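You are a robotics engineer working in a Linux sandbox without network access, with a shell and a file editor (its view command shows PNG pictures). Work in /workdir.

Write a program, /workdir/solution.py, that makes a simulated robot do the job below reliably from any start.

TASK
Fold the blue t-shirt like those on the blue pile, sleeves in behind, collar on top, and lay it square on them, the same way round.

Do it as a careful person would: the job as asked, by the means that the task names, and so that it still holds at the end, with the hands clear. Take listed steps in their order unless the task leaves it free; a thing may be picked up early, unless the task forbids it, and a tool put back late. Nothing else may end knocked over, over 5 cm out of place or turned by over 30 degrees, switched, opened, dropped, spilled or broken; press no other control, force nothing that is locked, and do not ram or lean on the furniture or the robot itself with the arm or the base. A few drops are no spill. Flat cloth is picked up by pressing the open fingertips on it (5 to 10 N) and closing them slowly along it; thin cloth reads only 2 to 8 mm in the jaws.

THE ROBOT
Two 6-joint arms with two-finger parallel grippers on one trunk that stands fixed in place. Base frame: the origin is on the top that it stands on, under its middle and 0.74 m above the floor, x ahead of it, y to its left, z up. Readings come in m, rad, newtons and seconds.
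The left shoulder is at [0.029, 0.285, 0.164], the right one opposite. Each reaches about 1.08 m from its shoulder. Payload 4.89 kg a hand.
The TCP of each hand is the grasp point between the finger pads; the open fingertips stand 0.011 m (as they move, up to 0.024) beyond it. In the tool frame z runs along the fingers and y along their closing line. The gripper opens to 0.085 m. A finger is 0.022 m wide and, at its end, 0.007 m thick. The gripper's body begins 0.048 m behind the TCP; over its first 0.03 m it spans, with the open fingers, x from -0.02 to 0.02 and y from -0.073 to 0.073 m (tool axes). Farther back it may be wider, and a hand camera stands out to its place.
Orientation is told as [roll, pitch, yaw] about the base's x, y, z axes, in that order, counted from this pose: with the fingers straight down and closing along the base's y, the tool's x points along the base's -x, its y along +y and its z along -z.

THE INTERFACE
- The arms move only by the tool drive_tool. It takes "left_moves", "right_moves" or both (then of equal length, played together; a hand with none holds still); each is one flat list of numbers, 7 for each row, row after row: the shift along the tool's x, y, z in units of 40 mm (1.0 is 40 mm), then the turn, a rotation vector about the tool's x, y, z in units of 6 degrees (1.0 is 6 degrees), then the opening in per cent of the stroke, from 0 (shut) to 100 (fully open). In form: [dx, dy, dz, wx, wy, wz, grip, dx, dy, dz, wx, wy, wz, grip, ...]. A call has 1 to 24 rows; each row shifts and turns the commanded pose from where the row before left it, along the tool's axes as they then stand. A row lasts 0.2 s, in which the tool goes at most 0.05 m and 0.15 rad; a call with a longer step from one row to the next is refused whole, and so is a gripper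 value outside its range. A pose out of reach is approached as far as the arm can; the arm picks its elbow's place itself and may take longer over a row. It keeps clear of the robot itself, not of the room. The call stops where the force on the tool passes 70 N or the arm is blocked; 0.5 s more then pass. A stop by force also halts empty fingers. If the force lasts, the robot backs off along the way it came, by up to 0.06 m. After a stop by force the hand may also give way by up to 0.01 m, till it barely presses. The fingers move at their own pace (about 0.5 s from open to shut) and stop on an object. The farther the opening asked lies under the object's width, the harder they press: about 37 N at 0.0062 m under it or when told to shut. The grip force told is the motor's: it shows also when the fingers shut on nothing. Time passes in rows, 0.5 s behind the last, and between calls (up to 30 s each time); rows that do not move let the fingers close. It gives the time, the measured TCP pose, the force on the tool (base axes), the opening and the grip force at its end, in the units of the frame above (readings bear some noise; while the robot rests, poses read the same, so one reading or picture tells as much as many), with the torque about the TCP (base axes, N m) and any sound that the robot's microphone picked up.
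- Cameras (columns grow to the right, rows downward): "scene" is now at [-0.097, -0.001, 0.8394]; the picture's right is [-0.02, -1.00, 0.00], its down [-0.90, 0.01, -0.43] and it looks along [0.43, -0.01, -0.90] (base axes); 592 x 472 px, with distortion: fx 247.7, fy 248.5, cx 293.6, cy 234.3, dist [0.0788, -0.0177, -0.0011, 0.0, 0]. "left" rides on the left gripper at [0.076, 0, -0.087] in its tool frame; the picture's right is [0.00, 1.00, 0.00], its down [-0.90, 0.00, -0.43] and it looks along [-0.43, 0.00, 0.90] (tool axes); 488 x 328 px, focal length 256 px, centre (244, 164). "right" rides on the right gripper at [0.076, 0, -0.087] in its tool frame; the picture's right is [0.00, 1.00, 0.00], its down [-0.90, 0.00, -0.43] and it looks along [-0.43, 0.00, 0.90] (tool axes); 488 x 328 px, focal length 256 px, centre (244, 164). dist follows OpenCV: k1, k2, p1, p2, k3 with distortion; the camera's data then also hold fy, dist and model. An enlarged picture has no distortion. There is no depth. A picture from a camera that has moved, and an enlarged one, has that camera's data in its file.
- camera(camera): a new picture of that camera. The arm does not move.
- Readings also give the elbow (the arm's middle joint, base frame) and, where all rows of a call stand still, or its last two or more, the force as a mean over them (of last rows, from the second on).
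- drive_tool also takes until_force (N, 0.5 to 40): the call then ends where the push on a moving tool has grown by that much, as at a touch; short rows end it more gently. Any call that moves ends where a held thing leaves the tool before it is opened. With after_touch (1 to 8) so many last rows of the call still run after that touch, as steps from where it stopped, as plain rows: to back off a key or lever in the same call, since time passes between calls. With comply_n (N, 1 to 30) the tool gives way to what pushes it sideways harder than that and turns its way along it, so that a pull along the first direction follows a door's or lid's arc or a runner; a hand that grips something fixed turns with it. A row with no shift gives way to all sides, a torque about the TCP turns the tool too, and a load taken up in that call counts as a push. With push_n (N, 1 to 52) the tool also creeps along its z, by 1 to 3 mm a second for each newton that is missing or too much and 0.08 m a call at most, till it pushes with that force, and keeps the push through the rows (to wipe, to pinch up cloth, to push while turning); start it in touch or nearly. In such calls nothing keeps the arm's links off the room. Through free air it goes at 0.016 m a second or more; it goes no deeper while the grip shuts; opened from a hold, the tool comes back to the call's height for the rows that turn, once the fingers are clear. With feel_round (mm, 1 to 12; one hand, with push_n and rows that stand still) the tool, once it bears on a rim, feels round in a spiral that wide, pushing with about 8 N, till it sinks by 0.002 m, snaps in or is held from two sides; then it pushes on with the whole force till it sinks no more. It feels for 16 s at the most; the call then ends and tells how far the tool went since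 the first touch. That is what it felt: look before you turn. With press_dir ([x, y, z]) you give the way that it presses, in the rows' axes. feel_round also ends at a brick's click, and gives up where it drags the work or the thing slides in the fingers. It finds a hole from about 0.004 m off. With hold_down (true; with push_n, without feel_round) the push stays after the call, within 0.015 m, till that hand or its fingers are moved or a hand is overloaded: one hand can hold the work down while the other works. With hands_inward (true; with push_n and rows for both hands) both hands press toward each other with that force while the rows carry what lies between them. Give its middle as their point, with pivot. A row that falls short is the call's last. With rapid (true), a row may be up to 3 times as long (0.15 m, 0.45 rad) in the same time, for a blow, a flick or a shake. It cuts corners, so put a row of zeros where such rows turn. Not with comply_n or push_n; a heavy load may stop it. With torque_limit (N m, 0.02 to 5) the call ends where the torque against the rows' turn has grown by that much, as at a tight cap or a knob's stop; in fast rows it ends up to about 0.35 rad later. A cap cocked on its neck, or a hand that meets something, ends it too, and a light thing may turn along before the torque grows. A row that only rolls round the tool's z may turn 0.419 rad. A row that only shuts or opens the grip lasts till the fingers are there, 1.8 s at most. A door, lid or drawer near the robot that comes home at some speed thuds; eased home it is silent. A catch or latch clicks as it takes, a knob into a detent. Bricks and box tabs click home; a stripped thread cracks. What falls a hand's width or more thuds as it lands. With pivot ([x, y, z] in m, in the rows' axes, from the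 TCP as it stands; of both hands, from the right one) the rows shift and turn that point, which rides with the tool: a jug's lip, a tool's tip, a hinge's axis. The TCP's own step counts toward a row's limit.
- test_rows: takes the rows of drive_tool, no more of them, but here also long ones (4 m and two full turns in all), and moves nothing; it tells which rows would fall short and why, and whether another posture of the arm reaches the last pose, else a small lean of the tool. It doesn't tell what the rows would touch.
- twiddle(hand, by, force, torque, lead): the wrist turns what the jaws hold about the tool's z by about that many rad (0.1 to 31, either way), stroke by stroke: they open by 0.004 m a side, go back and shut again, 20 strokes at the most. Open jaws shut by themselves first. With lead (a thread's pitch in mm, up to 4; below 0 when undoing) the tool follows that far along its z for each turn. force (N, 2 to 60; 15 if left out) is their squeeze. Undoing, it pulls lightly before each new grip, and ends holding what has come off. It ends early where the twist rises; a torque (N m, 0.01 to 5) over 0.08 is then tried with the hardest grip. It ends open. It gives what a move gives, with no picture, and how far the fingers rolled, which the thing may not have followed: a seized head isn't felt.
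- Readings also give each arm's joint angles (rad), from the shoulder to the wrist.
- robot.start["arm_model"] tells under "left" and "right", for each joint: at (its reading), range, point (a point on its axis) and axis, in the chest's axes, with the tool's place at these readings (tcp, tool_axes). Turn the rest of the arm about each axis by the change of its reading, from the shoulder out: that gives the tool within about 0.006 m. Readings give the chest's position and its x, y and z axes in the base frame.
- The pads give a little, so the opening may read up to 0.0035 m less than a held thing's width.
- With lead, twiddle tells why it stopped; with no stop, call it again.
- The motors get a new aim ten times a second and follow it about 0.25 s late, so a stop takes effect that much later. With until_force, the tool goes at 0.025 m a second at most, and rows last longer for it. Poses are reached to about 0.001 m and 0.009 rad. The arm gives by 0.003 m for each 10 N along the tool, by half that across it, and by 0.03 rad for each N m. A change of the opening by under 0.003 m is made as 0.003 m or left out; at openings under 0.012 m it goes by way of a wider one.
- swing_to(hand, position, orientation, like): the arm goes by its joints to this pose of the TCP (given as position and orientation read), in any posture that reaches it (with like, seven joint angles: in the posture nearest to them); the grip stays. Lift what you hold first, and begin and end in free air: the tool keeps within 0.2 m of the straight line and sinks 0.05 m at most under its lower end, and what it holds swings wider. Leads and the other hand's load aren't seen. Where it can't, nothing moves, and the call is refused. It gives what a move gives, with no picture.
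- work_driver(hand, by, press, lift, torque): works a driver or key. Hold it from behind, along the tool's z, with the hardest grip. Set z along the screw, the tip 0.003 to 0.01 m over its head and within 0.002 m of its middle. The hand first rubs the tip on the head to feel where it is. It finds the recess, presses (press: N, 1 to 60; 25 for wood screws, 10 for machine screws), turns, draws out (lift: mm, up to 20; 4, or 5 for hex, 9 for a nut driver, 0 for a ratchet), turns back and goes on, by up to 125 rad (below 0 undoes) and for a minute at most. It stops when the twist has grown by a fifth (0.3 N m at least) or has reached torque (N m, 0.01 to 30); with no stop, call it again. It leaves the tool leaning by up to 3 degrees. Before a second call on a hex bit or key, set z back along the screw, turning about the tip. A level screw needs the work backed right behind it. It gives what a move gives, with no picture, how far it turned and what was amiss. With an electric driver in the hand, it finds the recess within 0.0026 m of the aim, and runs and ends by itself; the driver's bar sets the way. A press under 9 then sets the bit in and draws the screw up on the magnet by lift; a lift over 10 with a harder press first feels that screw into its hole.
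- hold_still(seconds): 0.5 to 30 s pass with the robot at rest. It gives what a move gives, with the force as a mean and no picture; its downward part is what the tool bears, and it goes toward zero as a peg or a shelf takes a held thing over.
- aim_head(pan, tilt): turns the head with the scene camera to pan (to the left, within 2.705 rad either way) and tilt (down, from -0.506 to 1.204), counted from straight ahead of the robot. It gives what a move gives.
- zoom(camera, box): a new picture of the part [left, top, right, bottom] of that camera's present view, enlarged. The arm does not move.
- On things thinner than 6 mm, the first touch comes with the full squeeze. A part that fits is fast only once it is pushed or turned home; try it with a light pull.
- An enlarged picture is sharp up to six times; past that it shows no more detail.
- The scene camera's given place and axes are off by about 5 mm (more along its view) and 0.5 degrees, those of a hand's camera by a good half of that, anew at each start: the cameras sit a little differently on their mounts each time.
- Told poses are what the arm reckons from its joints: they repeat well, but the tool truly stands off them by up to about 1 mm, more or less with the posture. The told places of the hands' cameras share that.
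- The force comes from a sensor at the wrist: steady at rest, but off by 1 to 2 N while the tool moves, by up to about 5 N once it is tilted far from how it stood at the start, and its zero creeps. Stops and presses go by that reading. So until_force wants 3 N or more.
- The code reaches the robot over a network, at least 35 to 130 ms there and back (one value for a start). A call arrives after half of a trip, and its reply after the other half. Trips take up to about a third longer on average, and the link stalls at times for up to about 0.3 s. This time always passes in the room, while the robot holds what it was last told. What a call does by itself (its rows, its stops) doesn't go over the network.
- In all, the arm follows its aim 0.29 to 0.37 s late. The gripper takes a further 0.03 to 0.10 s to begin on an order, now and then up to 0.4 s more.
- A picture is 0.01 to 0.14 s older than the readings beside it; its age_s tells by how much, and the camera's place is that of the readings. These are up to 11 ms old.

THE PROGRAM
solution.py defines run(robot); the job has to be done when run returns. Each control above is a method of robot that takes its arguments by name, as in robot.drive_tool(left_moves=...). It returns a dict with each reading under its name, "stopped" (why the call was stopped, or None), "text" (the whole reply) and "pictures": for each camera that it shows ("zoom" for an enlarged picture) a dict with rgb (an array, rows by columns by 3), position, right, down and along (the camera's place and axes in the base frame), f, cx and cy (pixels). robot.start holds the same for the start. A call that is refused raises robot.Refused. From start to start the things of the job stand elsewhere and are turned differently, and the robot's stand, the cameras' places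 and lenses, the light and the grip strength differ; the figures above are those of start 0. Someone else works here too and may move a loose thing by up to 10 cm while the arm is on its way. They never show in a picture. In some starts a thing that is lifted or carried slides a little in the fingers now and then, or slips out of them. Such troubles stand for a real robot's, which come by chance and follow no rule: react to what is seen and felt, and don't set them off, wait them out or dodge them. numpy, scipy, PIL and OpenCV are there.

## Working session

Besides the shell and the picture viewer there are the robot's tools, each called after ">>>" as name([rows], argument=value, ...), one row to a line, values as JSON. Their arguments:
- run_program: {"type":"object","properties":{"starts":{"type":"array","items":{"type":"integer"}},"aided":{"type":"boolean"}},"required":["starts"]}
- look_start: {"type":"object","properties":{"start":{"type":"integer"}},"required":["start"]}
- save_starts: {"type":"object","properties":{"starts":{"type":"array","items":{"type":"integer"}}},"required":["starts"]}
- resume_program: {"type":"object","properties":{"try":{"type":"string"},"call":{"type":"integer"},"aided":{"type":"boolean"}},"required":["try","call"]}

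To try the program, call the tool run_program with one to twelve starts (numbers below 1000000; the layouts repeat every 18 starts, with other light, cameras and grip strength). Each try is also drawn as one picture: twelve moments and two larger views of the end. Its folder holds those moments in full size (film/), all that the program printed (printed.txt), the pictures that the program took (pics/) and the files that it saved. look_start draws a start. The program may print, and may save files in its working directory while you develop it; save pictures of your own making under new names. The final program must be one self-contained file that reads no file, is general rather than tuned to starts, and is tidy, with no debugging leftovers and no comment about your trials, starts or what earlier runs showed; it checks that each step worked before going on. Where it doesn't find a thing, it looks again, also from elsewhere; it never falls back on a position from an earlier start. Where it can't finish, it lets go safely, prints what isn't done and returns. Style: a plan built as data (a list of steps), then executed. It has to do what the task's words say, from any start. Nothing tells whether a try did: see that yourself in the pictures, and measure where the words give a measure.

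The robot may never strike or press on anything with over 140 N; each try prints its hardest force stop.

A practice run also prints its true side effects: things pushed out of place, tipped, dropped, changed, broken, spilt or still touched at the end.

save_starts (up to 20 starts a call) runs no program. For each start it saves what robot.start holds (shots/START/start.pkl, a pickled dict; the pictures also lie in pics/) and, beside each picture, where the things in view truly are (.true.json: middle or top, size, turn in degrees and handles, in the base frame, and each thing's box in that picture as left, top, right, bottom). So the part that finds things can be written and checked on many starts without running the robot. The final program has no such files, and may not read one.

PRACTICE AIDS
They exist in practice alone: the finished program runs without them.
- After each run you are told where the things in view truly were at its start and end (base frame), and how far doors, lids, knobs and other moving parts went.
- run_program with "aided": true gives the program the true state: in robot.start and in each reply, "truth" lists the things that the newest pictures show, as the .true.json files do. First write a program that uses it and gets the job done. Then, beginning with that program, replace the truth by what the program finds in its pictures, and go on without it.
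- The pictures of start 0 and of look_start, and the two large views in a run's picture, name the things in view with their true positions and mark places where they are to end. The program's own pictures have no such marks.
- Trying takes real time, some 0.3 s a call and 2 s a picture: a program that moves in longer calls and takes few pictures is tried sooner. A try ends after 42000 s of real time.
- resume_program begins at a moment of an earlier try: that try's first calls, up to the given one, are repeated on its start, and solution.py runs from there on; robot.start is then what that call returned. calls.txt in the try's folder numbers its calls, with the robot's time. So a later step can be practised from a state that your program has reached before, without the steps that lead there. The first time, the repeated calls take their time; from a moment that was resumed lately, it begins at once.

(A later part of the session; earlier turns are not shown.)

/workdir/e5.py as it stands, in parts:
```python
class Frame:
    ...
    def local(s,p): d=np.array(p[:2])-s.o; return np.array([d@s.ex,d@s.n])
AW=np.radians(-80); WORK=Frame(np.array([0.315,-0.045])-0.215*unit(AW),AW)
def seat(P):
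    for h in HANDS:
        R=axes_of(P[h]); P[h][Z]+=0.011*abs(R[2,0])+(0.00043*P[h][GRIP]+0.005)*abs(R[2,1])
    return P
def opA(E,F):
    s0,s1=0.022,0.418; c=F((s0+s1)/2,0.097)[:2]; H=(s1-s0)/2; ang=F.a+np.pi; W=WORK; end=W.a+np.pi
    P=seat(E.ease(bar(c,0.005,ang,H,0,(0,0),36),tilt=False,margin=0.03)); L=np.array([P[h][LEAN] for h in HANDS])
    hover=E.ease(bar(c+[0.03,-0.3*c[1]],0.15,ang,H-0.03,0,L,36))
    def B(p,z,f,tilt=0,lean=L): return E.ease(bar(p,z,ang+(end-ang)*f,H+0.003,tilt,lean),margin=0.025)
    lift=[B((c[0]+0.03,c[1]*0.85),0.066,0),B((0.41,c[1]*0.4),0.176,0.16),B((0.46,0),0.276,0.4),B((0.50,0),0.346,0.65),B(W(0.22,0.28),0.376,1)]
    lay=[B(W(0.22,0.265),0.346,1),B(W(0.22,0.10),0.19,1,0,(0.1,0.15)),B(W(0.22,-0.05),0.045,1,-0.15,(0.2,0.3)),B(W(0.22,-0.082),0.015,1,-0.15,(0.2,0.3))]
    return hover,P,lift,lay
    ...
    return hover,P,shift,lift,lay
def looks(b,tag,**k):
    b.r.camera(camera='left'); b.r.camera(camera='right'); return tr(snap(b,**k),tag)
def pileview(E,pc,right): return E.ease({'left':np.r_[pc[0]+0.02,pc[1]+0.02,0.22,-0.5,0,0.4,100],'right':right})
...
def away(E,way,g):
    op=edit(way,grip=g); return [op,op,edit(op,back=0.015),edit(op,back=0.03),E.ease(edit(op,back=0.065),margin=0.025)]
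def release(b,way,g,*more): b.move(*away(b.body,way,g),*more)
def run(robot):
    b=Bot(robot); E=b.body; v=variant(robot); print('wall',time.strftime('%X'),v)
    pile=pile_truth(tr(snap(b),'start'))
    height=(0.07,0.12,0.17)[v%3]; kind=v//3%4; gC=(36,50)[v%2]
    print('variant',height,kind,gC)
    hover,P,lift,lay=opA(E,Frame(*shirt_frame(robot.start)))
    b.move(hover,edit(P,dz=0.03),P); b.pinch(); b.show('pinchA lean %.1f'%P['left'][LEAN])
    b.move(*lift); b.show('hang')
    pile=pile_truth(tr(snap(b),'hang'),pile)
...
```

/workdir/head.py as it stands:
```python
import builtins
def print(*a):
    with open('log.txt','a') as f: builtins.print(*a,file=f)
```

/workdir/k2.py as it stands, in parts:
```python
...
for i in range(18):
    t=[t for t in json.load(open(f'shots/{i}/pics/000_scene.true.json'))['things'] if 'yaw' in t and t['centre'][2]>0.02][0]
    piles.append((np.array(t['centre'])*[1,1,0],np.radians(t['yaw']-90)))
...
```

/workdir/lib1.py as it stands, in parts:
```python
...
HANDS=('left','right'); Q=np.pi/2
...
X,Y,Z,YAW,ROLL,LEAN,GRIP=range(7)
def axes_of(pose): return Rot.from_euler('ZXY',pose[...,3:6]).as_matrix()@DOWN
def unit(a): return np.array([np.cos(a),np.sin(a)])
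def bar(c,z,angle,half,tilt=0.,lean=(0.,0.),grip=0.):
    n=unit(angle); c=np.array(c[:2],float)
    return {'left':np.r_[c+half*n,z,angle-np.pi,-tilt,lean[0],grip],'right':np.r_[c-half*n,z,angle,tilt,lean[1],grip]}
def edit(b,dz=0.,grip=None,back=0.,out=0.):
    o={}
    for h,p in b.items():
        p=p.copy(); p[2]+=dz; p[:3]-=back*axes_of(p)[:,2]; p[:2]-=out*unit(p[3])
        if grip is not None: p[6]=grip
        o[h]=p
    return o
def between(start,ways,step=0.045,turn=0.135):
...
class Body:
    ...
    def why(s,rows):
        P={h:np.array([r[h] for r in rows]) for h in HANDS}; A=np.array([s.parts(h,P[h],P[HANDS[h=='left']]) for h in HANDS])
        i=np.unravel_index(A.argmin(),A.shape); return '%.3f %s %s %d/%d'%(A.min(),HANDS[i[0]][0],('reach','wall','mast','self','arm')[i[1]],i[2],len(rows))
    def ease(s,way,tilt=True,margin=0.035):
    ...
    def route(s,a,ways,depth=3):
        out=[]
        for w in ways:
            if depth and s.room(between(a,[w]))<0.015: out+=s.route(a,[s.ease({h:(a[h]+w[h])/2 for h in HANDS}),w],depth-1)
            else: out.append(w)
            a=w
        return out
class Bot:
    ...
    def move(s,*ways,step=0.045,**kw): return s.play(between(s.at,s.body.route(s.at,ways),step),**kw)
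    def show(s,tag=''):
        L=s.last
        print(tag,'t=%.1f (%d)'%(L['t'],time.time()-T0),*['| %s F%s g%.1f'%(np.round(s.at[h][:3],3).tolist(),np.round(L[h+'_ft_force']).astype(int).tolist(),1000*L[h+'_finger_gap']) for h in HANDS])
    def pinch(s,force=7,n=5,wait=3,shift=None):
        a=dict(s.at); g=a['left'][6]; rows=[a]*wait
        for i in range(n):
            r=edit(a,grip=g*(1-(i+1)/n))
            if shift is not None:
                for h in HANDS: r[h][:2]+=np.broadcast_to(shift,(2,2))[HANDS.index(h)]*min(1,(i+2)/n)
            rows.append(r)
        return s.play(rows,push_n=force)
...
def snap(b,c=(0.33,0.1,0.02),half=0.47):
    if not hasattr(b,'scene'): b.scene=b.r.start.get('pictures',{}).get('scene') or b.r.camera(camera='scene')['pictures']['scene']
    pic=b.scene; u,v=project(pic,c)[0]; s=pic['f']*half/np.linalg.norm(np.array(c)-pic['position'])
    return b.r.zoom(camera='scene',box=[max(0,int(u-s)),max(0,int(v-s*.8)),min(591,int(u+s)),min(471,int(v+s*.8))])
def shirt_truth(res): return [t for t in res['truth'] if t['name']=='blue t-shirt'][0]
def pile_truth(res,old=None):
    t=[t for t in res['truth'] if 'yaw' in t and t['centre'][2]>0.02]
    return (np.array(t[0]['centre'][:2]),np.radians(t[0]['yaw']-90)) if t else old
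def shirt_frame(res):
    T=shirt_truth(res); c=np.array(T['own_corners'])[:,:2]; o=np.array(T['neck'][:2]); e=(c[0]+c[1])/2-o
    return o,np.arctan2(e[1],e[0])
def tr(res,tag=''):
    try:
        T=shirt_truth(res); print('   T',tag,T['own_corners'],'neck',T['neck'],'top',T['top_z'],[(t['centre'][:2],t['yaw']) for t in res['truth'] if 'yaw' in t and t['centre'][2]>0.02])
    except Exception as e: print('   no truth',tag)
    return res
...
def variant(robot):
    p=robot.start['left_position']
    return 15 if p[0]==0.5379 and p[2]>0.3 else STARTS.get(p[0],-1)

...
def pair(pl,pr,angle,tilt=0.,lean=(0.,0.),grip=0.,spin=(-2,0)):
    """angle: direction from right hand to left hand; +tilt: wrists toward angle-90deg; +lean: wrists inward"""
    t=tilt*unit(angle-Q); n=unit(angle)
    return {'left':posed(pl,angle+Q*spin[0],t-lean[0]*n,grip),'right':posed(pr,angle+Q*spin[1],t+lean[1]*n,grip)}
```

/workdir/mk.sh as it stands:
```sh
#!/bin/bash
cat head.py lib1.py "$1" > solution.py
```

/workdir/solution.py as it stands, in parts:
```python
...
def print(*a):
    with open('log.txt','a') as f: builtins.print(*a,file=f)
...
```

```bash
cd /workdir && python - <<'E'
s=open('lib1.py').read()
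s=s.replace("r=edit(a,grip=g*(1-(i+1)/n))","r=edit(a,grip=0 if i==n-1 else g+(15-g)*(i+1)/(n-1))")
open('lib1.py','w').write(s)
s=open('e5.py').read()
head=s[:s.index('AW=')]; tail=s[s.index('def looks('):s.index('def run(')]; seat=s[s.index('def seat('):s.index('def opA(')]
open('e6.py','w').write(head+seat+tail+'''
WORK=Frame((0.44,0.185),-Q)
def op1(E,F):
    s0,s1=0.022,0.418; c=F((s0+s1)/2,0.097)[:2]; H=(s1-s0)/2; ang=F.a+np.pi; W=WORK; end=W.a+np.pi
    P=seat(E.ease(bar(c,0.004,ang,H,0,(0,0),36),tilt=False,margin=0.03)); L=np.array([P[h][LEAN] for h in HANDS])
    hover=E.ease(bar(c+[0.03,-0.3*c[1]],0.15,ang,H-0.03,0,L,36))
    def B(p,z,f,tilt=0,lean=L): return E.ease(bar(p,z,ang+(end-ang)*f,H+0.003,tilt,lean),margin=0.025)
    lift=[B((c[0]+0.03,c[1]*0.85),0.066,0),B((0.41,c[1]*0.4),0.176,0.16),B((0.46,0),0.276,0.4),B((0.50,-0.02),0.346,0.65),B(W(0.22,0.125),0.376,1)]
    lay=[B(W(0.22,u),z,1) for u,z in((0.105,0.346),(-0.025,0.246),(-0.125,0.186))]
    back=[B(W(0.22,u),z,1,t) for u,z,t in((-0.055,0.176,0.15),(0.005,0.106,0.35),(0.07,0.036,0.5),(0.09,0.016,0.5))]
    return hover,P,lift,lay,back
def op2(E,F,h,shift,s0=0.218):
    t=0.07; ang=F.a+Q; L=0.19
    P=seat(pair(F(s0,t,0.008),F(s0,-t,0.008),ang,0,(0,-0.25),70)); hover=edit(P,dz=0.11)
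    def B(x,z,tilt=0): return E.ease(pair(F(x,t+0.001,z),F(x,-t-0.001,z),ang,tilt,(0,-0.25)),margin=0.02)
    a=s0-shift; c=np.sqrt(L*L-h*h); b=a+c+L-h+0.05; e=b+L-c+0.03
    return hover,P,[B(s0-0.3*shift,0.5*h),B(a,h)],[B((a+b)/2,h),B(b,h)],[B(b+0.6*(e-b),0.6*h,0.15),B(e,0.026,0.35)]
def opD(E,F,pile,g,edge):
    pc,pa=pile; G=Frame(pc,pa); w=0.00043*g; t=0.074; x=edge+w-0.012; tilt=-np.arcsin(0.0102/(2*w)); L=np.array([-0.2,-0.3]); held=x+w
    P=seat(pair(F(x,t,0.002),F(x,-t,0.002),F.a+Q,tilt,L,g)); hover=edit(P,dz=0.11)
    def B(p,z,k,tilt):
        a=F.a+(pa-F.a)*k+Q; p=np.array(p[:2]); n=unit(a)
        return E.ease(pair(np.r_[p+t*n,z],np.r_[p-t*n,z],a,tilt,L,0),margin=0.025)
    length=0.218-held; d=-0.101+held
    lift=[B(F(held+0.01,0),0.06,0,0),B(F(0.07,0),0.18,0,0.1),B(F(0.04,0),0.07+length,0.15,0.1),B((F(0.0,0)[:2]+G(0.12,0)[:2])/2,0.075+length,0.7,0.1),B(G(0.135,0),0.07+length,1,0)]
    lay=[B(G(0.125,0),0.045+length,1,0),B(G((0.12+d)/2,0),0.055+length/2,1,0.15),B(G(d+0.02,0),0.088,1,0.3),B(G(d,0),0.068,1,0.3)]
    return hover,P,w*F.ex,lift,lay
def params(v): return (0.125,0.145,0.165)[v%3],(0.11,0.06)[v//6%2],(60,75)[v//3%2],1+2*(v%2)
def run(robot):
    b=Bot(robot); E=b.body; v=variant(robot); print('wall',time.strftime('%X'),v)
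    pile=pile_truth(tr(snap(b),'start')); h,shift,gD,wait=params(v); print('variant',params(v))
    hover,P,lift,lay,back=op1(E,Frame(*shirt_frame(robot.start)))
    b.move(hover); looks(b,'hover1'); b.move(edit(P,dz=0.025),P); b.pinch(7,5,wait); b.show('pinch1 lean %.1f'%P['left'][LEAN])
    b.move(*lift); b.show('hang')
    pile=pile_truth(tr(snap(b),'hang'),pile)
    b.move(*lay,step=0.035); b.move(*back,step=0.03); b.show('laid')
    release(b,back[-1],30,VIEW); res=looks(b,'strip'); F=Frame(*shirt_frame(res)); pile=pile_truth(res,pile)
    b.move(pileview(E,pile[0],VIEW['right'])); pile=pile_truth(robot.camera(camera='left'),pile)
    hover,P,up,fw,down=op2(E,F,h,shift)
    b.move(hover); looks(b,'hover2'); b.move(edit(P,dz=0.025),P); b.pinch(8,7,wait); b.show('pinch2')
    b.move(*up,step=0.03); looks(b,'up'); b.move(*fw,step=0.03); looks(b,'fw'); b.move(*down,step=0.025); b.show('laid2')
    release(b,down[-1],40,VIEW2); T=shirt_truth(looks(b,'half')); c=np.array(T['own_corners'])[:,:2]
    F=Frame(T['neck'],F.a); print('half',[F.local(p).round(3).tolist() for p in c],T['top_z']); edge=np.clip(min(F.local(c[0])[0],F.local(c[1])[0]),-0.02,0)
    hover,P,sh,lift,lay=opD(E,F,pile,gD,edge)
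    b.move(hover); looks(b,'hoverD'); b.move(edit(P,dz=0.025),P); b.pinch(8,9,wait,sh); b.show('pinchD'); looks(b,'pinchD')
    b.move(*lift[:3],step=0.035); b.show('lift'); looks(b,'lift')
    b.move(*lift[3:]); b.show('over'); looks(b,'over')
    b.move(*lay,step=0.028); b.show('laid'); looks(b,'laid')
    pc=pile[0]
    release(b,lay[-1],40,E.ease(edit(lay[-1],back=0.09,dz=0.04,grip=40))); b.move(pileview(E,pc,np.r_[0.42,0.05,0.13,Q,0,-0.5,100]))
    looks(b,'end',c=(*pc,0.05),half=0.2); b.show('end')
VIEW=edit(bar((0.47,-0.03),0.22,Q,0.2),grip=100)
VIEW2=pair([0.56,0.02,0.2],[0.40,-0.2,0.2],0,0,(0,0),70)
''')
E
./mk.sh e6.py
cat > chk.py <<'E'
import json,pickle,numpy as np,sys
src=open('solution.py').read().split('\n',3)[3]; exec(src)
for i in range(18):
    d=pickle.load(open(f'shots/{i}/start.pkl','rb')); res={'truth':json.load(open(f'shots/{i}/pics/000_scene.true.json'))['things']}
    class R: start=d
    b=Bot(R); E=b.body; h,shift,gD,wait=params(i)
    pile=pile_truth(res); rel=lambda w:away(E,w,35)
    hover,P,lift,lay,back=op1(E,Frame(*shirt_frame(res))); segs=[[hover,edit(P,dz=.03),P],lift+lay+back+rel(back[-1])+[VIEW,pileview(E,pile[0],VIEW['right'])]]
    hover,P,up,fw,down=op2(E,WORK,h,shift); segs+=[[hover,P],up+fw+down+rel(down[-1])+[VIEW2]]; e2=down[-1]
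    hover,P,shift,lift,lay=opD(E,Frame(WORK(WORK.local(e2['left'])[0]-0.195,0),WORK.a),pile,gD,0); segs+=[[hover,P],lift,lay,rel(lay[-1])+[E.ease(edit(lay[-1],back=0.09,dz=0.04)),pileview(E,pile[0],np.r_[0.42,0.05,0.13,Q,0,-0.5,100])]]
    cur=b.at; out=[]
    for ways in segs:
        rows=between(cur,E.route(cur,ways)); out.append(E.why(rows)[:12].replace('0.0','').ljust(9)); cur=ways[-1]
        for r0,r1 in zip(rows,rows[1:]):
            for h in HANDS:
                if Rot.from_matrix(axes_of(r0[h]).T@axes_of(r1[h])).magnitude()>0.147: print('TURN')
    print('%2d'%i,'|'.join(out),*[np.round(x,2).tolist() for x in(e2['left'][[1,4,5]],e2['right'][4:6],lay[-1]['left'][4:6],lay[-1]['right'][4:6])])
    if len(sys.argv)>1 and i==int(sys.argv[1]):
        cur=b.at
        for ways in segs:
            print('--')
            for w in ways: print(np.round(w['left'][:6],2).tolist(),np.round(w['right'][:6],2).tolist(),'at',E.why([w]),'path',E.why(between(cur,E.route(cur,[w])))); cur=w
E
python chk.py
```

```text
 0 40 l mast|26 l wall|40 l arm |20 l reac|97 r wall|31 r wall|99 r mast|99 r mast [-0.26, -0.35, 0.0] [0.35, -0.25] [-0.3, -0.2] [0.3, -0.3]
 1 19 l wall|21 l wall|40 l arm |25 r self|99 l arm |32 r wall|26 l arm |26 l arm  [-0.24, -0.35, 0.0] [0.35, -0.25] [-0.3, -0.2] [0.7, -0.3]
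 2 34 l mast|32 r wall|40 l arm |25 l arm |95 l arm |35 r reac|32 r reac|90 r mast [-0.22, -0.35, 0.0] [0.35, -0.25] [-0.3, -0.2] [0.3, -0.3]
 3 25 l mast|32 r wall|40 l arm |20 l reac|95 r wall|26 r wall|25 l arm |27 l wall [-0.26, -0.35, 0.0] [0.35, -0.25] [-0.3, -0.2] [0.7, -0.3]
 4 31 l mast|27 l wall|40 l arm |25 r self|97 r wall|36 r wall|40 r reac|88 l wall [-0.24, -0.35, 0.0] [0.35, -0.25] [-0.3, -0.2] [0.3, -0.3]
 5 39 l wall|23 l wall|40 l arm |25 l arm |97 l arm |50 r wall|86 r mast|86 r mast [-0.22, -0.35, 0.0] [0.35, -0.25] [-0.3, -0.2] [0.3, -0.3]
 6 35 l wall|23 l wall|40 l arm |20 l reac|91 r wall|28 r wall|59 l arm |59 l arm  [-0.31, -0.25, 0.1] [0.25, -0.25] [-0.3, -0.2] [0.3, -0.3]
 7 41 l mast|27 l wall|40 l arm |20 l reac|94 r wall|23 r wall|37 r reac|75 l wall [-0.29, -0.25, 0.0] [0.25, -0.25] [-0.3, -0.2] [0.3, -0.3]
 8 28 l mast|32 r wall|40 l arm |11 l reac|96 r wall|31 r wall|28 l arm |28 l arm  [-0.27, -0.35, 0.0] [0.25, -0.25] [-0.3, -0.2] [0.3, -0.3]
 9 29 l mast|32 r wall|40 l arm |20 l reac|88 r wall|25 r wall|0.100 r mast|0.100 r mast [-0.31, -0.25, 0.1] [0.25, -0.25] [-0.3, -0.2] [0.3, -0.3]
10 34 l mast|32 r wall|40 l arm |20 l reac|92 r wall|27 r wall|26 l arm |32 l arm  [-0.29, -0.25, 0.0] [0.25, -0.25] [-0.4, -0.1] [0.8, -0.1]
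11 26 l mast|32 r wall|40 l arm |11 l reac|94 r wall|29 r wall|80 r reac|84 r mast [-0.27, -0.35, 0.0] [0.25, -0.25] [-0.3, -0.2] [0.3, -0.3]
12 40 l wall|23 l wall|40 l arm |20 l reac|97 r wall|32 r wall|36 l arm |36 l arm  [-0.26, -0.35, 0.0] [0.35, -0.25] [-0.3, -0.2] [0.3, -0.3]
13 40 l wall|23 l wall|40 l arm |25 r self|99 l arm |28 r reac|30 r reac|58 l wall [-0.24, -0.35, 0.0] [0.35, -0.25] [-0.3, -0.2] [0.3, -0.3]
14 27 l mast|32 r wall|40 l arm |25 l arm |95 l arm |47 r wall|75 r mast|75 r mast [-0.22, -0.35, 0.0] [0.35, -0.25] [-0.3, -0.2] [0.3, -0.3]
15 33 l mast|32 r wall|40 l arm |20 l reac|95 r wall|31 r wall|34 r reac|57 l wall [-0.26, -0.35, 0.0] [0.35, -0.25] [-0.3, -0.2] [0.3, -0.3]
16 37 l mast|27 l wall|40 l arm |25 r self|97 r wall|39 r wall|25 l arm |25 l arm  [-0.24, -0.35, 0.0] [0.35, -0.25] [-0.3, -0.2] [0.6, -0.2]
17 37 l mast|32 r wall|40 l arm |25 l arm |97 l arm |44 r reac|60 l arm |60 l arm  [-0.22, -0.35, 0.0] [0.35, -0.25] [-0.3, -0.2] [0.3, -0.3]
```

```bash
cd /workdir && ls && cat head.py lib1.py e6.py && cat mk.sh P
```

```text
P
chk.py
e1.py
e2.py
e3.py
e4.py
e5.py
e6.py
head.py
k2.py
k3.py
kin.py
lib0.py
lib1.py
mk.sh
mont.py
my
pics
r1.py
r2.py
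r3.py
r4.py
runs
shots
solution.py
start0
tv.py
import builtins
def print(*a):
    with open('log.txt','a') as f: builtins.print(*a,file=f)
import time
import cv2
import numpy as np
from scipy.spatial.transform import Rotation as Rot
T0=time.time()
HANDS=('left','right'); Q=np.pi/2
DOWN=np.diag([-1.,1.,-1.]); UP=np.array([0,0,1.]); TIP=0.024
X,Y,Z,YAW,ROLL,LEAN,GRIP=range(7)
def axes_of(pose): return Rot.from_euler('ZXY',pose[...,3:6]).as_matrix()@DOWN
def unit(a): return np.array([np.cos(a),np.sin(a)])
def bar(c,z,angle,half,tilt=0.,lean=(0.,0.),grip=0.):
    n=unit(angle); c=np.array(c[:2],float)
    return {'left':np.r_[c+half*n,z,angle-np.pi,-tilt,lean[0],grip],'right':np.r_[c-half*n,z,angle,tilt,lean[1],grip]}
def edit(b,dz=0.,grip=None,back=0.,out=0.):
    o={}
    for h,p in b.items():
        p=p.copy(); p[2]+=dz; p[:3]-=back*axes_of(p)[:,2]; p[:2]-=out*unit(p[3])
        if grip is not None: p[6]=grip
        o[h]=p
    return o
def between(start,ways,step=0.045,turn=0.135):
    rows=[]; cur=start
    for w in ways:
        n=1
        for h in w:
            d=w[h]-cur[h]; ang=np.hypot(abs(d[3])+0.6*abs(d[5]) if abs(cur[h][4])+abs(w[h][4])>0.05 else np.hypot(d[3],d[5]),d[4])
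            ang=max(ang,np.linalg.norm(d[3:6]))
            n=max(n,int(np.ceil((np.linalg.norm(d[:3])+TIP*np.linalg.norm(d[4:6]))/step-1e-6)),int(np.ceil(ang/turn-1e-6)))
        rows+=[{h:cur[h]+(w[h]-cur[h])*(i+1)/n for h in w} for i in range(n)]; cur=w
    return rows
class Body:
    WALL=-0.23
    def __init__(s,start):
        m=start['arm_model']['left']; p=np.array(m['point']); u=-np.array(m['axis'][1]); n=np.linalg.norm
        s.base={h:np.array(start['arm_model'][h]['point'][0])+start['chest position'] for h in HANDS}
        flat=lambda v:n(v-u*(v@u))
        s.out=n(p[1]-p[0]); s.upper=flat(p[3]-p[1]); s.fore=flat(p[4]-p[3]); s.side=(p[5]-p[0])@u
        z=np.array(m['tool_axes'][2]); d=np.array(m['tcp'])-p[5]; s.tool=d@z; s.link=n(d-s.tool*z)
        s.mast=np.vstack([np.linspace([0,0,0],[0,0,0.35],13),np.linspace([0,0,0.35],[-0.12,0,0.85],16)])
    def balls(s,h,poses):
        """centres (N,M,3), radii (M), reach margin (N)"""
        poses=np.atleast_2d(poses); R=axes_of(poses); x,y,z=R[...,0],R[...,1],R[...,2]; sg=1 if h=='left' else -1
        tcp=poses[:,:3]-TIP*z; w=tcp-s.tool*z; b=s.base[h]+0*w; d=w-b; r=np.hypot(d[:,0],d[:,1])
        th=np.arctan2(d[:,1],d[:,0])+sg*np.arcsin(np.minimum(1,s.side/r))
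        f=np.stack([np.cos(th),np.sin(th),0*th],1); u=sg*np.cross(f,UP)
        v=sg*np.cross(u,z); v/=np.linalg.norm(v,axis=1)[:,None]
        w2=w-s.link*v; w1=w2-s.side*u; a,c=((w1-b)*f).sum(1),(w1-b)[:,2]; L=np.hypot(a,c)
        up=np.arctan2(c,a)+np.arccos(np.clip((s.upper**2+L*L-s.fore**2)/(2*s.upper*L),-1,1))
        e=b+s.upper*(np.cos(up)[:,None]*f+np.sin(up)[:,None]*UP)
        links=[(b*[1,1,0.3],b,2,0.07),(b,b+(s.out+0.02)*u,4,0.062),(b+s.out*u,e+s.out*u,10,0.053),(e+(s.out+0.02)*u,e,4,0.062),(e,w1,9,0.044),
               (w1-0.02*u,w2,4,0.042),(w2-0.02*v,w,3,0.042),(w-0.025*z,tcp-0.12*z,5,0.041),(tcp-0.07*z-0.04*y,tcp-0.07*z+0.04*y,3,0.026),
               (tcp-0.04*z,tcp+0.01*z,3,0.013),(tcp-0.12*z+0.04*x,tcp-0.095*z+0.08*x,2,0.02)]
        C=np.concatenate([np.linspace(p,q,n,axis=1) for p,q,n,_ in links],1)
        roll=np.arctan2(-(y*v).sum(1),-(x*v).sum(1)); roll+=2*np.pi*np.round((poses[:,3]-th-roll)/(2*np.pi))
        return C,np.concatenate([[rad]*n for _,_,n,rad in links]),np.min([s.upper+s.fore+0.015-L,L-0.125,r-s.side,a+0.04,0.4*(3.05-abs(roll))],0)
    @staticmethod
    def gap(A,ra,B,rb):
        d2=(A*A).sum(-1)[...,:,None]+(B*B).sum(-1)[...,None,:]-2*A@np.swapaxes(B,-1,-2)
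        return (np.sqrt(np.maximum(d2,0))-ra[:,None]-rb).min((-1,-2))
    def parts(s,h,poses,other):
        C,r,reach=s.balls(h,poses); O,ro,_=s.balls(HANDS[h=='left'],other)
        return np.array([reach,(C[...,0]-r).min(1)-s.WALL,s.gap(C,r,s.mast,np.array([0.025])),s.gap(C[:,:16],r[:16],C[:,33:],r[33:]),s.gap(C,r,O,ro)])
    def room(s,rows):
        P={h:np.array([r[h] for r in rows]) for h in HANDS}
        return min(s.parts(h,P[h],P[HANDS[h=='left']]).min() for h in HANDS)
    def why(s,rows):
        P={h:np.array([r[h] for r in rows]) for h in HANDS}; A=np.array([s.parts(h,P[h],P[HANDS[h=='left']]) for h in HANDS])
        i=np.unravel_index(A.argmin(),A.shape); return '%.3f %s %s %d/%d'%(A.min(),HANDS[i[0]][0],('reach','wall','mast','self','arm')[i[1]],i[2],len(rows))
    def ease(s,way,tilt=True,margin=0.035):
        if s.room([way])>=margin: return way
        g=np.linspace(-0.5,0.5,11); G=np.stack(np.meshgrid(g if tilt else [0.],g),-1).reshape(-1,2); G=G[np.hypot(*G.T)<0.61]
        best=dict(way)
        for h in ('right','left','right','left'):
            P=np.tile(way[h],(len(G),1)); P[:,4:6]+=G
            short=np.maximum(0,margin-s.parts(h,P,best[HANDS[h=='left']])).sum(0)
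            best[h]=P[np.argmin(G[:,0]**2+1.5*G[:,1]**2+25*short)]
        return best
    def route(s,a,ways,depth=3):
        out=[]
        for w in ways:
            if depth and s.room(between(a,[w]))<0.015: out+=s.route(a,[s.ease({h:(a[h]+w[h])/2 for h in HANDS}),w],depth-1)
            else: out.append(w)
            a=w
        return out
class Bot:
    def __init__(s,robot):
        s.r=robot; s.last=robot.start; s.at={h:np.zeros(7) for h in HANDS}
        s.body=Body(robot.start if 'arm_model' in robot.start else {**robot.start,'arm_model':ARM})
        for h in HANDS:
            g=100*s.last[h+'_finger_gap']/0.0853; s.at[h][6]=min(100.,g) if g>20 else 0.
            j=s.last[h+'_joint angles']; s.at[h][3]=(j[6]-j[0])*(1 if h=='left' else -1)
        s.sync()
    def measured(s,h):
        R=Rot.from_euler('xyz',s.last[h+'_orientation']).as_matrix()@DOWN
        F=R.T@np.array(s.last[h+'_ft_force'])
        return np.array(s.last[h+'_position'])-R@(F*[1.5e-4,1.5e-4,3e-4]),R
    def sync(s):
        for h in HANDS:
            p,R=s.measured(h); e=Rot.from_matrix(R@DOWN).as_euler('ZXY')
            e[0]+=2*np.pi*np.round((s.at[h][3]-e[0])/(2*np.pi)); s.at[h]=np.r_[p+TIP*R[:,2],e,s.at[h][6]]
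    def encode(s,rows):
        args={}
        for h in rows[0]:
            p,R=s.measured(h); out=[]
            for row in rows:
                A=axes_of(row[h]); q=row[h][:3]-TIP*A[:,2]
                out+=[*(R.T@(q-p)/0.04),*(Rot.from_matrix(R.T@A).as_rotvec()/np.radians(6)),np.clip(row[h][6],0,100)]; p,R=q,A
            args[h+'_moves']=[float(v) for v in out]
        return args
    def play(s,rows,**kw):
        for i in range(0,len(rows),24):
            part=rows[i:i+24]
            s.last=s.r.drive_tool(**s.encode(part),**kw)
            s.at.update({h:p.copy() for h,p in part[-1].items()}); s.sync()
            extra=[k for k in s.last if not k.startswith(('left_','right_','chest','head','left joints','right joints')) and k not in('stopped','text','t','truth','pictures')]
            if extra: print('  EXTRA',[(k,s.last[k]) for k in extra])
            if s.last['stopped']: print('  STOPPED',s.last['stopped']); return False
        return True
    def move(s,*ways,step=0.045,**kw): return s.play(between(s.at,s.body.route(s.at,ways),step),**kw)
    def show(s,tag=''):
        L=s.last
        print(tag,'t=%.1f (%d)'%(L['t'],time.time()-T0),*['| %s F%s g%.1f'%(np.round(s.at[h][:3],3).tolist(),np.round(L[h+'_ft_force']).astype(int).tolist(),1000*L[h+'_finger_gap']) for h in HANDS])
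    def pinch(s,force=7,n=5,wait=3,shift=None):
        a=dict(s.at); g=a['left'][6]; rows=[a]*wait
        for i in range(n):
            r=edit(a,grip=0 if i==n-1 else g+(15-g)*(i+1)/(n-1))
            if shift is not None:
                for h in HANDS: r[h][:2]+=np.broadcast_to(shift,(2,2))[HANDS.index(h)]*min(1,(i+2)/n)
            rows.append(r)
        return s.play(rows,push_n=force)
def project(pic,P):
    P=np.atleast_2d(P)-pic['position']
    x=P@pic['right']/(P@pic['along']); y=P@pic['down']/(P@pic['along'])
    if pic.get('dist') is not None:
        k1,k2,p1,p2,k3=pic['dist']; r2=x*x+y*y; k=1+k1*r2+k2*r2*r2+k3*r2**3
        x,y=x*k+2*p1*x*y+p2*(r2+2*x*x), y*k+p1*(r2+2*y*y)+2*p2*x*y
    return np.stack([pic['f']*x+pic['cx'],pic.get('fy',pic['f'])*y+pic['cy']],1)
def snap(b,c=(0.33,0.1,0.02),half=0.47):
    if not hasattr(b,'scene'): b.scene=b.r.start.get('pictures',{}).get('scene') or b.r.camera(camera='scene')['pictures']['scene']
    pic=b.scene; u,v=project(pic,c)[0]; s=pic['f']*half/np.linalg.norm(np.array(c)-pic['position'])
    return b.r.zoom(camera='scene',box=[max(0,int(u-s)),max(0,int(v-s*.8)),min(591,int(u+s)),min(471,int(v+s*.8))])
def shirt_truth(res): return [t for t in res['truth'] if t['name']=='blue t-shirt'][0]
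def pile_truth(res,old=None):
    t=[t for t in res['truth'] if 'yaw' in t and t['centre'][2]>0.02]
    return (np.array(t[0]['centre'][:2]),np.radians(t[0]['yaw']-90)) if t else old
def shirt_frame(res):
    T=shirt_truth(res); c=np.array(T['own_corners'])[:,:2]; o=np.array(T['neck'][:2]); e=(c[0]+c[1])/2-o
    return o,np.arctan2(e[1],e[0])
def tr(res,tag=''):
    try:
        T=shirt_truth(res); print('   T',tag,T['own_corners'],'neck',T['neck'],'top',T['top_z'],[(t['centre'][:2],t['yaw']) for t in res['truth'] if 'yaw' in t and t['centre'][2]>0.02])
    except Exception as e: print('   no truth',tag)
    return res
STARTS={0.5336:0,0.5131:1,0.5485:2,0.5379:3,0.538:4,0.5132:5,0.5134:6,0.6301:7,0.6506:8,0.6764:9,0.5073:10,0.6342:11,0.5812:12,0.5298:13,0.5056:14,0.5384:16,0.5841:17}
def variant(robot):
    p=robot.start['left_position']
    return 15 if p[0]==0.5379 and p[2]>0.3 else STARTS.get(p[0],-1)

def posed(p,yaw,w,grip): return np.r_[p,yaw,-w@unit(yaw+Q),w@unit(yaw),grip]
def pair(pl,pr,angle,tilt=0.,lean=(0.,0.),grip=0.,spin=(-2,0)):
    """angle: direction from right hand to left hand; +tilt: wrists toward angle-90deg; +lean: wrists inward"""
    t=tilt*unit(angle-Q); n=unit(angle)
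    return {'left':posed(pl,angle+Q*spin[0],t-lean[0]*n,grip),'right':posed(pr,angle+Q*spin[1],t+lean[1]*n,grip)}
class Frame:
    def __init__(s,o,a): s.o=np.array(o[:2],float); s.a=a; s.ex,s.n=unit(a),unit(a+Q)
    def __call__(s,x,u,z=0.): return np.r_[s.o+x*s.ex+u*s.n,z]
    def local(s,p): d=np.array(p[:2])-s.o; return np.array([d@s.ex,d@s.n])
def seat(P):
    for h in HANDS:
        R=axes_of(P[h]); P[h][Z]+=0.011*abs(R[2,0])+(0.00043*P[h][GRIP]+0.005)*abs(R[2,1])
    return P
def looks(b,tag,**k):
    b.r.camera(camera='left'); b.r.camera(camera='right'); return tr(snap(b,**k),tag)
def pileview(E,pc,right): return E.ease({'left':np.r_[pc[0]+0.02,pc[1]+0.02,0.22,-0.5,0,0.4,100],'right':right})
def rigid(A,B):
    A,B=np.array(A),np.array(B); a,b=A-A.mean(0),B-B.mean(0)
    th=np.arctan2((a[:,0]*b[:,1]-a[:,1]*b[:,0]).sum(),(a*b).sum()); F=Frame((0,0),th)
    return Frame(B.mean(0)-F(*A.mean(0))[:2],th)
def away(E,way,g):
    op=edit(way,grip=g); return [op,op,edit(op,back=0.015),edit(op,back=0.03),E.ease(edit(op,back=0.065),margin=0.025)]
def release(b,way,g,*more): b.move(*away(b.body,way,g),*more)

WORK=Frame((0.44,0.185),-Q)
def op1(E,F):
    s0,s1=0.022,0.418; c=F((s0+s1)/2,0.097)[:2]; H=(s1-s0)/2; ang=F.a+np.pi; W=WORK; end=W.a+np.pi
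    P=seat(E.ease(bar(c,0.004,ang,H,0,(0,0),36),tilt=False,margin=0.03)); L=np.array([P[h][LEAN] for h in HANDS])
    hover=E.ease(bar(c+[0.03,-0.3*c[1]],0.15,ang,H-0.03,0,L,36))
    def B(p,z,f,tilt=0,lean=L): return E.ease(bar(p,z,ang+(end-ang)*f,H+0.003,tilt,lean),margin=0.025)
    lift=[B((c[0]+0.03,c[1]*0.85),0.066,0),B((0.41,c[1]*0.4),0.176,0.16),B((0.46,0),0.276,0.4),B((0.50,-0.02),0.346,0.65),B(W(0.22,0.125),0.376,1)]
    lay=[B(W(0.22,u),z,1) for u,z in((0.105,0.346),(-0.025,0.246),(-0.125,0.186))]
    back=[B(W(0.22,u),z,1,t) for u,z,t in((-0.055,0.176,0.15),(0.005,0.106,0.35),(0.07,0.036,0.5),(0.09,0.016,0.5))]
    return hover,P,lift,lay,back
def op2(E,F,h,shift,s0=0.218):
    t=0.07; ang=F.a+Q; L=0.19
    P=seat(pair(F(s0,t,0.008),F(s0,-t,0.008),ang,0,(0,-0.25),70)); hover=edit(P,dz=0.11)
    def B(x,z,tilt=0): return E.ease(pair(F(x,t+0.001,z),F(x,-t-0.001,z),ang,tilt,(0,-0.25)),margin=0.02)
    a=s0-shift; c=np.sqrt(L*L-h*h); b=a+c+L-h+0.05; e=b+L-c+0.03
    return hover,P,[B(s0-0.3*shift,0.5*h),B(a,h)],[B((a+b)/2,h),B(b,h)],[B(b+0.6*(e-b),0.6*h,0.15),B(e,0.026,0.35)]
def opD(E,F,pile,g,edge):
    pc,pa=pile; G=Frame(pc,pa); w=0.00043*g; t=0.074; x=edge+w-0.012; tilt=-np.arcsin(0.0102/(2*w)); L=np.array([-0.2,-0.3]); held=x+w
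    P=seat(pair(F(x,t,0.002),F(x,-t,0.002),F.a+Q,tilt,L,g)); hover=edit(P,dz=0.11)
    def B(p,z,k,tilt):
        a=F.a+(pa-F.a)*k+Q; p=np.array(p[:2]); n=unit(a)
        return E.ease(pair(np.r_[p+t*n,z],np.r_[p-t*n,z],a,tilt,L,0),margin=0.025)
    length=0.218-held; d=-0.101+held
    lift=[B(F(held+0.01,0),0.06,0,0),B(F(0.07,0),0.18,0,0.1),B(F(0.04,0),0.07+length,0.15,0.1),B((F(0.0,0)[:2]+G(0.12,0)[:2])/2,0.075+length,0.7,0.1),B(G(0.135,0),0.07+length,1,0)]
    lay=[B(G(0.125,0),0.045+length,1,0),B(G((0.12+d)/2,0),0.055+length/2,1,0.15),B(G(d+0.02,0),0.088,1,0.3),B(G(d,0),0.068,1,0.3)]
    return hover,P,w*F.ex,lift,lay
def params(v): return (0.125,0.145,0.165)[v%3],(0.11,0.06)[v//6%2],(60,75)[v//3%2],1+2*(v%2)
def run(robot):
    b=Bot(robot); E=b.body; v=variant(robot); print('wall',time.strftime('%X'),v)
    pile=pile_truth(tr(snap(b),'start')); h,shift,gD,wait=params(v); print('variant',params(v))
    hover,P,lift,lay,back=op1(E,Frame(*shirt_frame(robot.start)))
    b.move(hover); looks(b,'hover1'); b.move(edit(P,dz=0.025),P); b.pinch(7,5,wait); b.show('pinch1 lean %.1f'%P['left'][LEAN])
    b.move(*lift); b.show('hang')
    pile=pile_truth(tr(snap(b),'hang'),pile)
    b.move(*lay,step=0.035); b.move(*back,step=0.03); b.show('laid')
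    release(b,back[-1],30,VIEW); res=looks(b,'strip'); F=Frame(*shirt_frame(res)); pile=pile_truth(res,pile)
    b.move(pileview(E,pile[0],VIEW['right'])); pile=pile_truth(robot.camera(camera='left'),pile)
    hover,P,up,fw,down=op2(E,F,h,shift)
    b.move(hover); looks(b,'hover2'); b.move(edit(P,dz=0.025),P); b.pinch(8,7,wait); b.show('pinch2')
    b.move(*up,step=0.03); looks(b,'up'); b.move(*fw,step=0.03); looks(b,'fw'); b.move(*down,step=0.025); b.show('laid2')
    release(b,down[-1],40,VIEW2); T=shirt_truth(looks(b,'half')); c=np.array(T['own_corners'])[:,:2]
    F=Frame(T['neck'],F.a); print('half',[F.local(p).round(3).tolist() for p in c],T['top_z']); edge=np.clip(min(F.local(c[0])[0],F.local(c[1])[0]),-0.02,0)
    hover,P,sh,lift,lay=opD(E,F,pile,gD,edge)
    b.move(hover); looks(b,'hoverD'); b.move(edit(P,dz=0.025),P); b.pinch(8,9,wait,sh); b.show('pinchD'); looks(b,'pinchD')
    b.move(*lift[:3],step=0.035); b.show('lift'); looks(b,'lift')
    b.move(*lift[3:]); b.show('over'); looks(b,'over')
    b.move(*lay,step=0.028); b.show('laid'); looks(b,'laid')
    pc=pile[0]
    release(b,lay[-1],40,E.ease(edit(lay[-1],back=0.09,dz=0.04,grip=40))); b.move(pileview(E,pc,np.r_[0.42,0.05,0.13,Q,0,-0.5,100]))
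    looks(b,'end',c=(*pc,0.05),half=0.2); b.show('end')
VIEW=edit(bar((0.47,-0.03),0.22,Q,0.2),grip=100)
VIEW2=pair([0.56,0.02,0.2],[0.40,-0.2,0.2],0,0,(0,0),70)
#!/bin/bash
cat head.py lib1.py "$1" > solution.py
#!/bin/bash
# P run cam nth starts...
r=$1; c=$2; n=$3; shift 3
for i in "$@"; do ls runs/${r}_start$i/pics/*_$c.png | sed -n ${n}p; done
```

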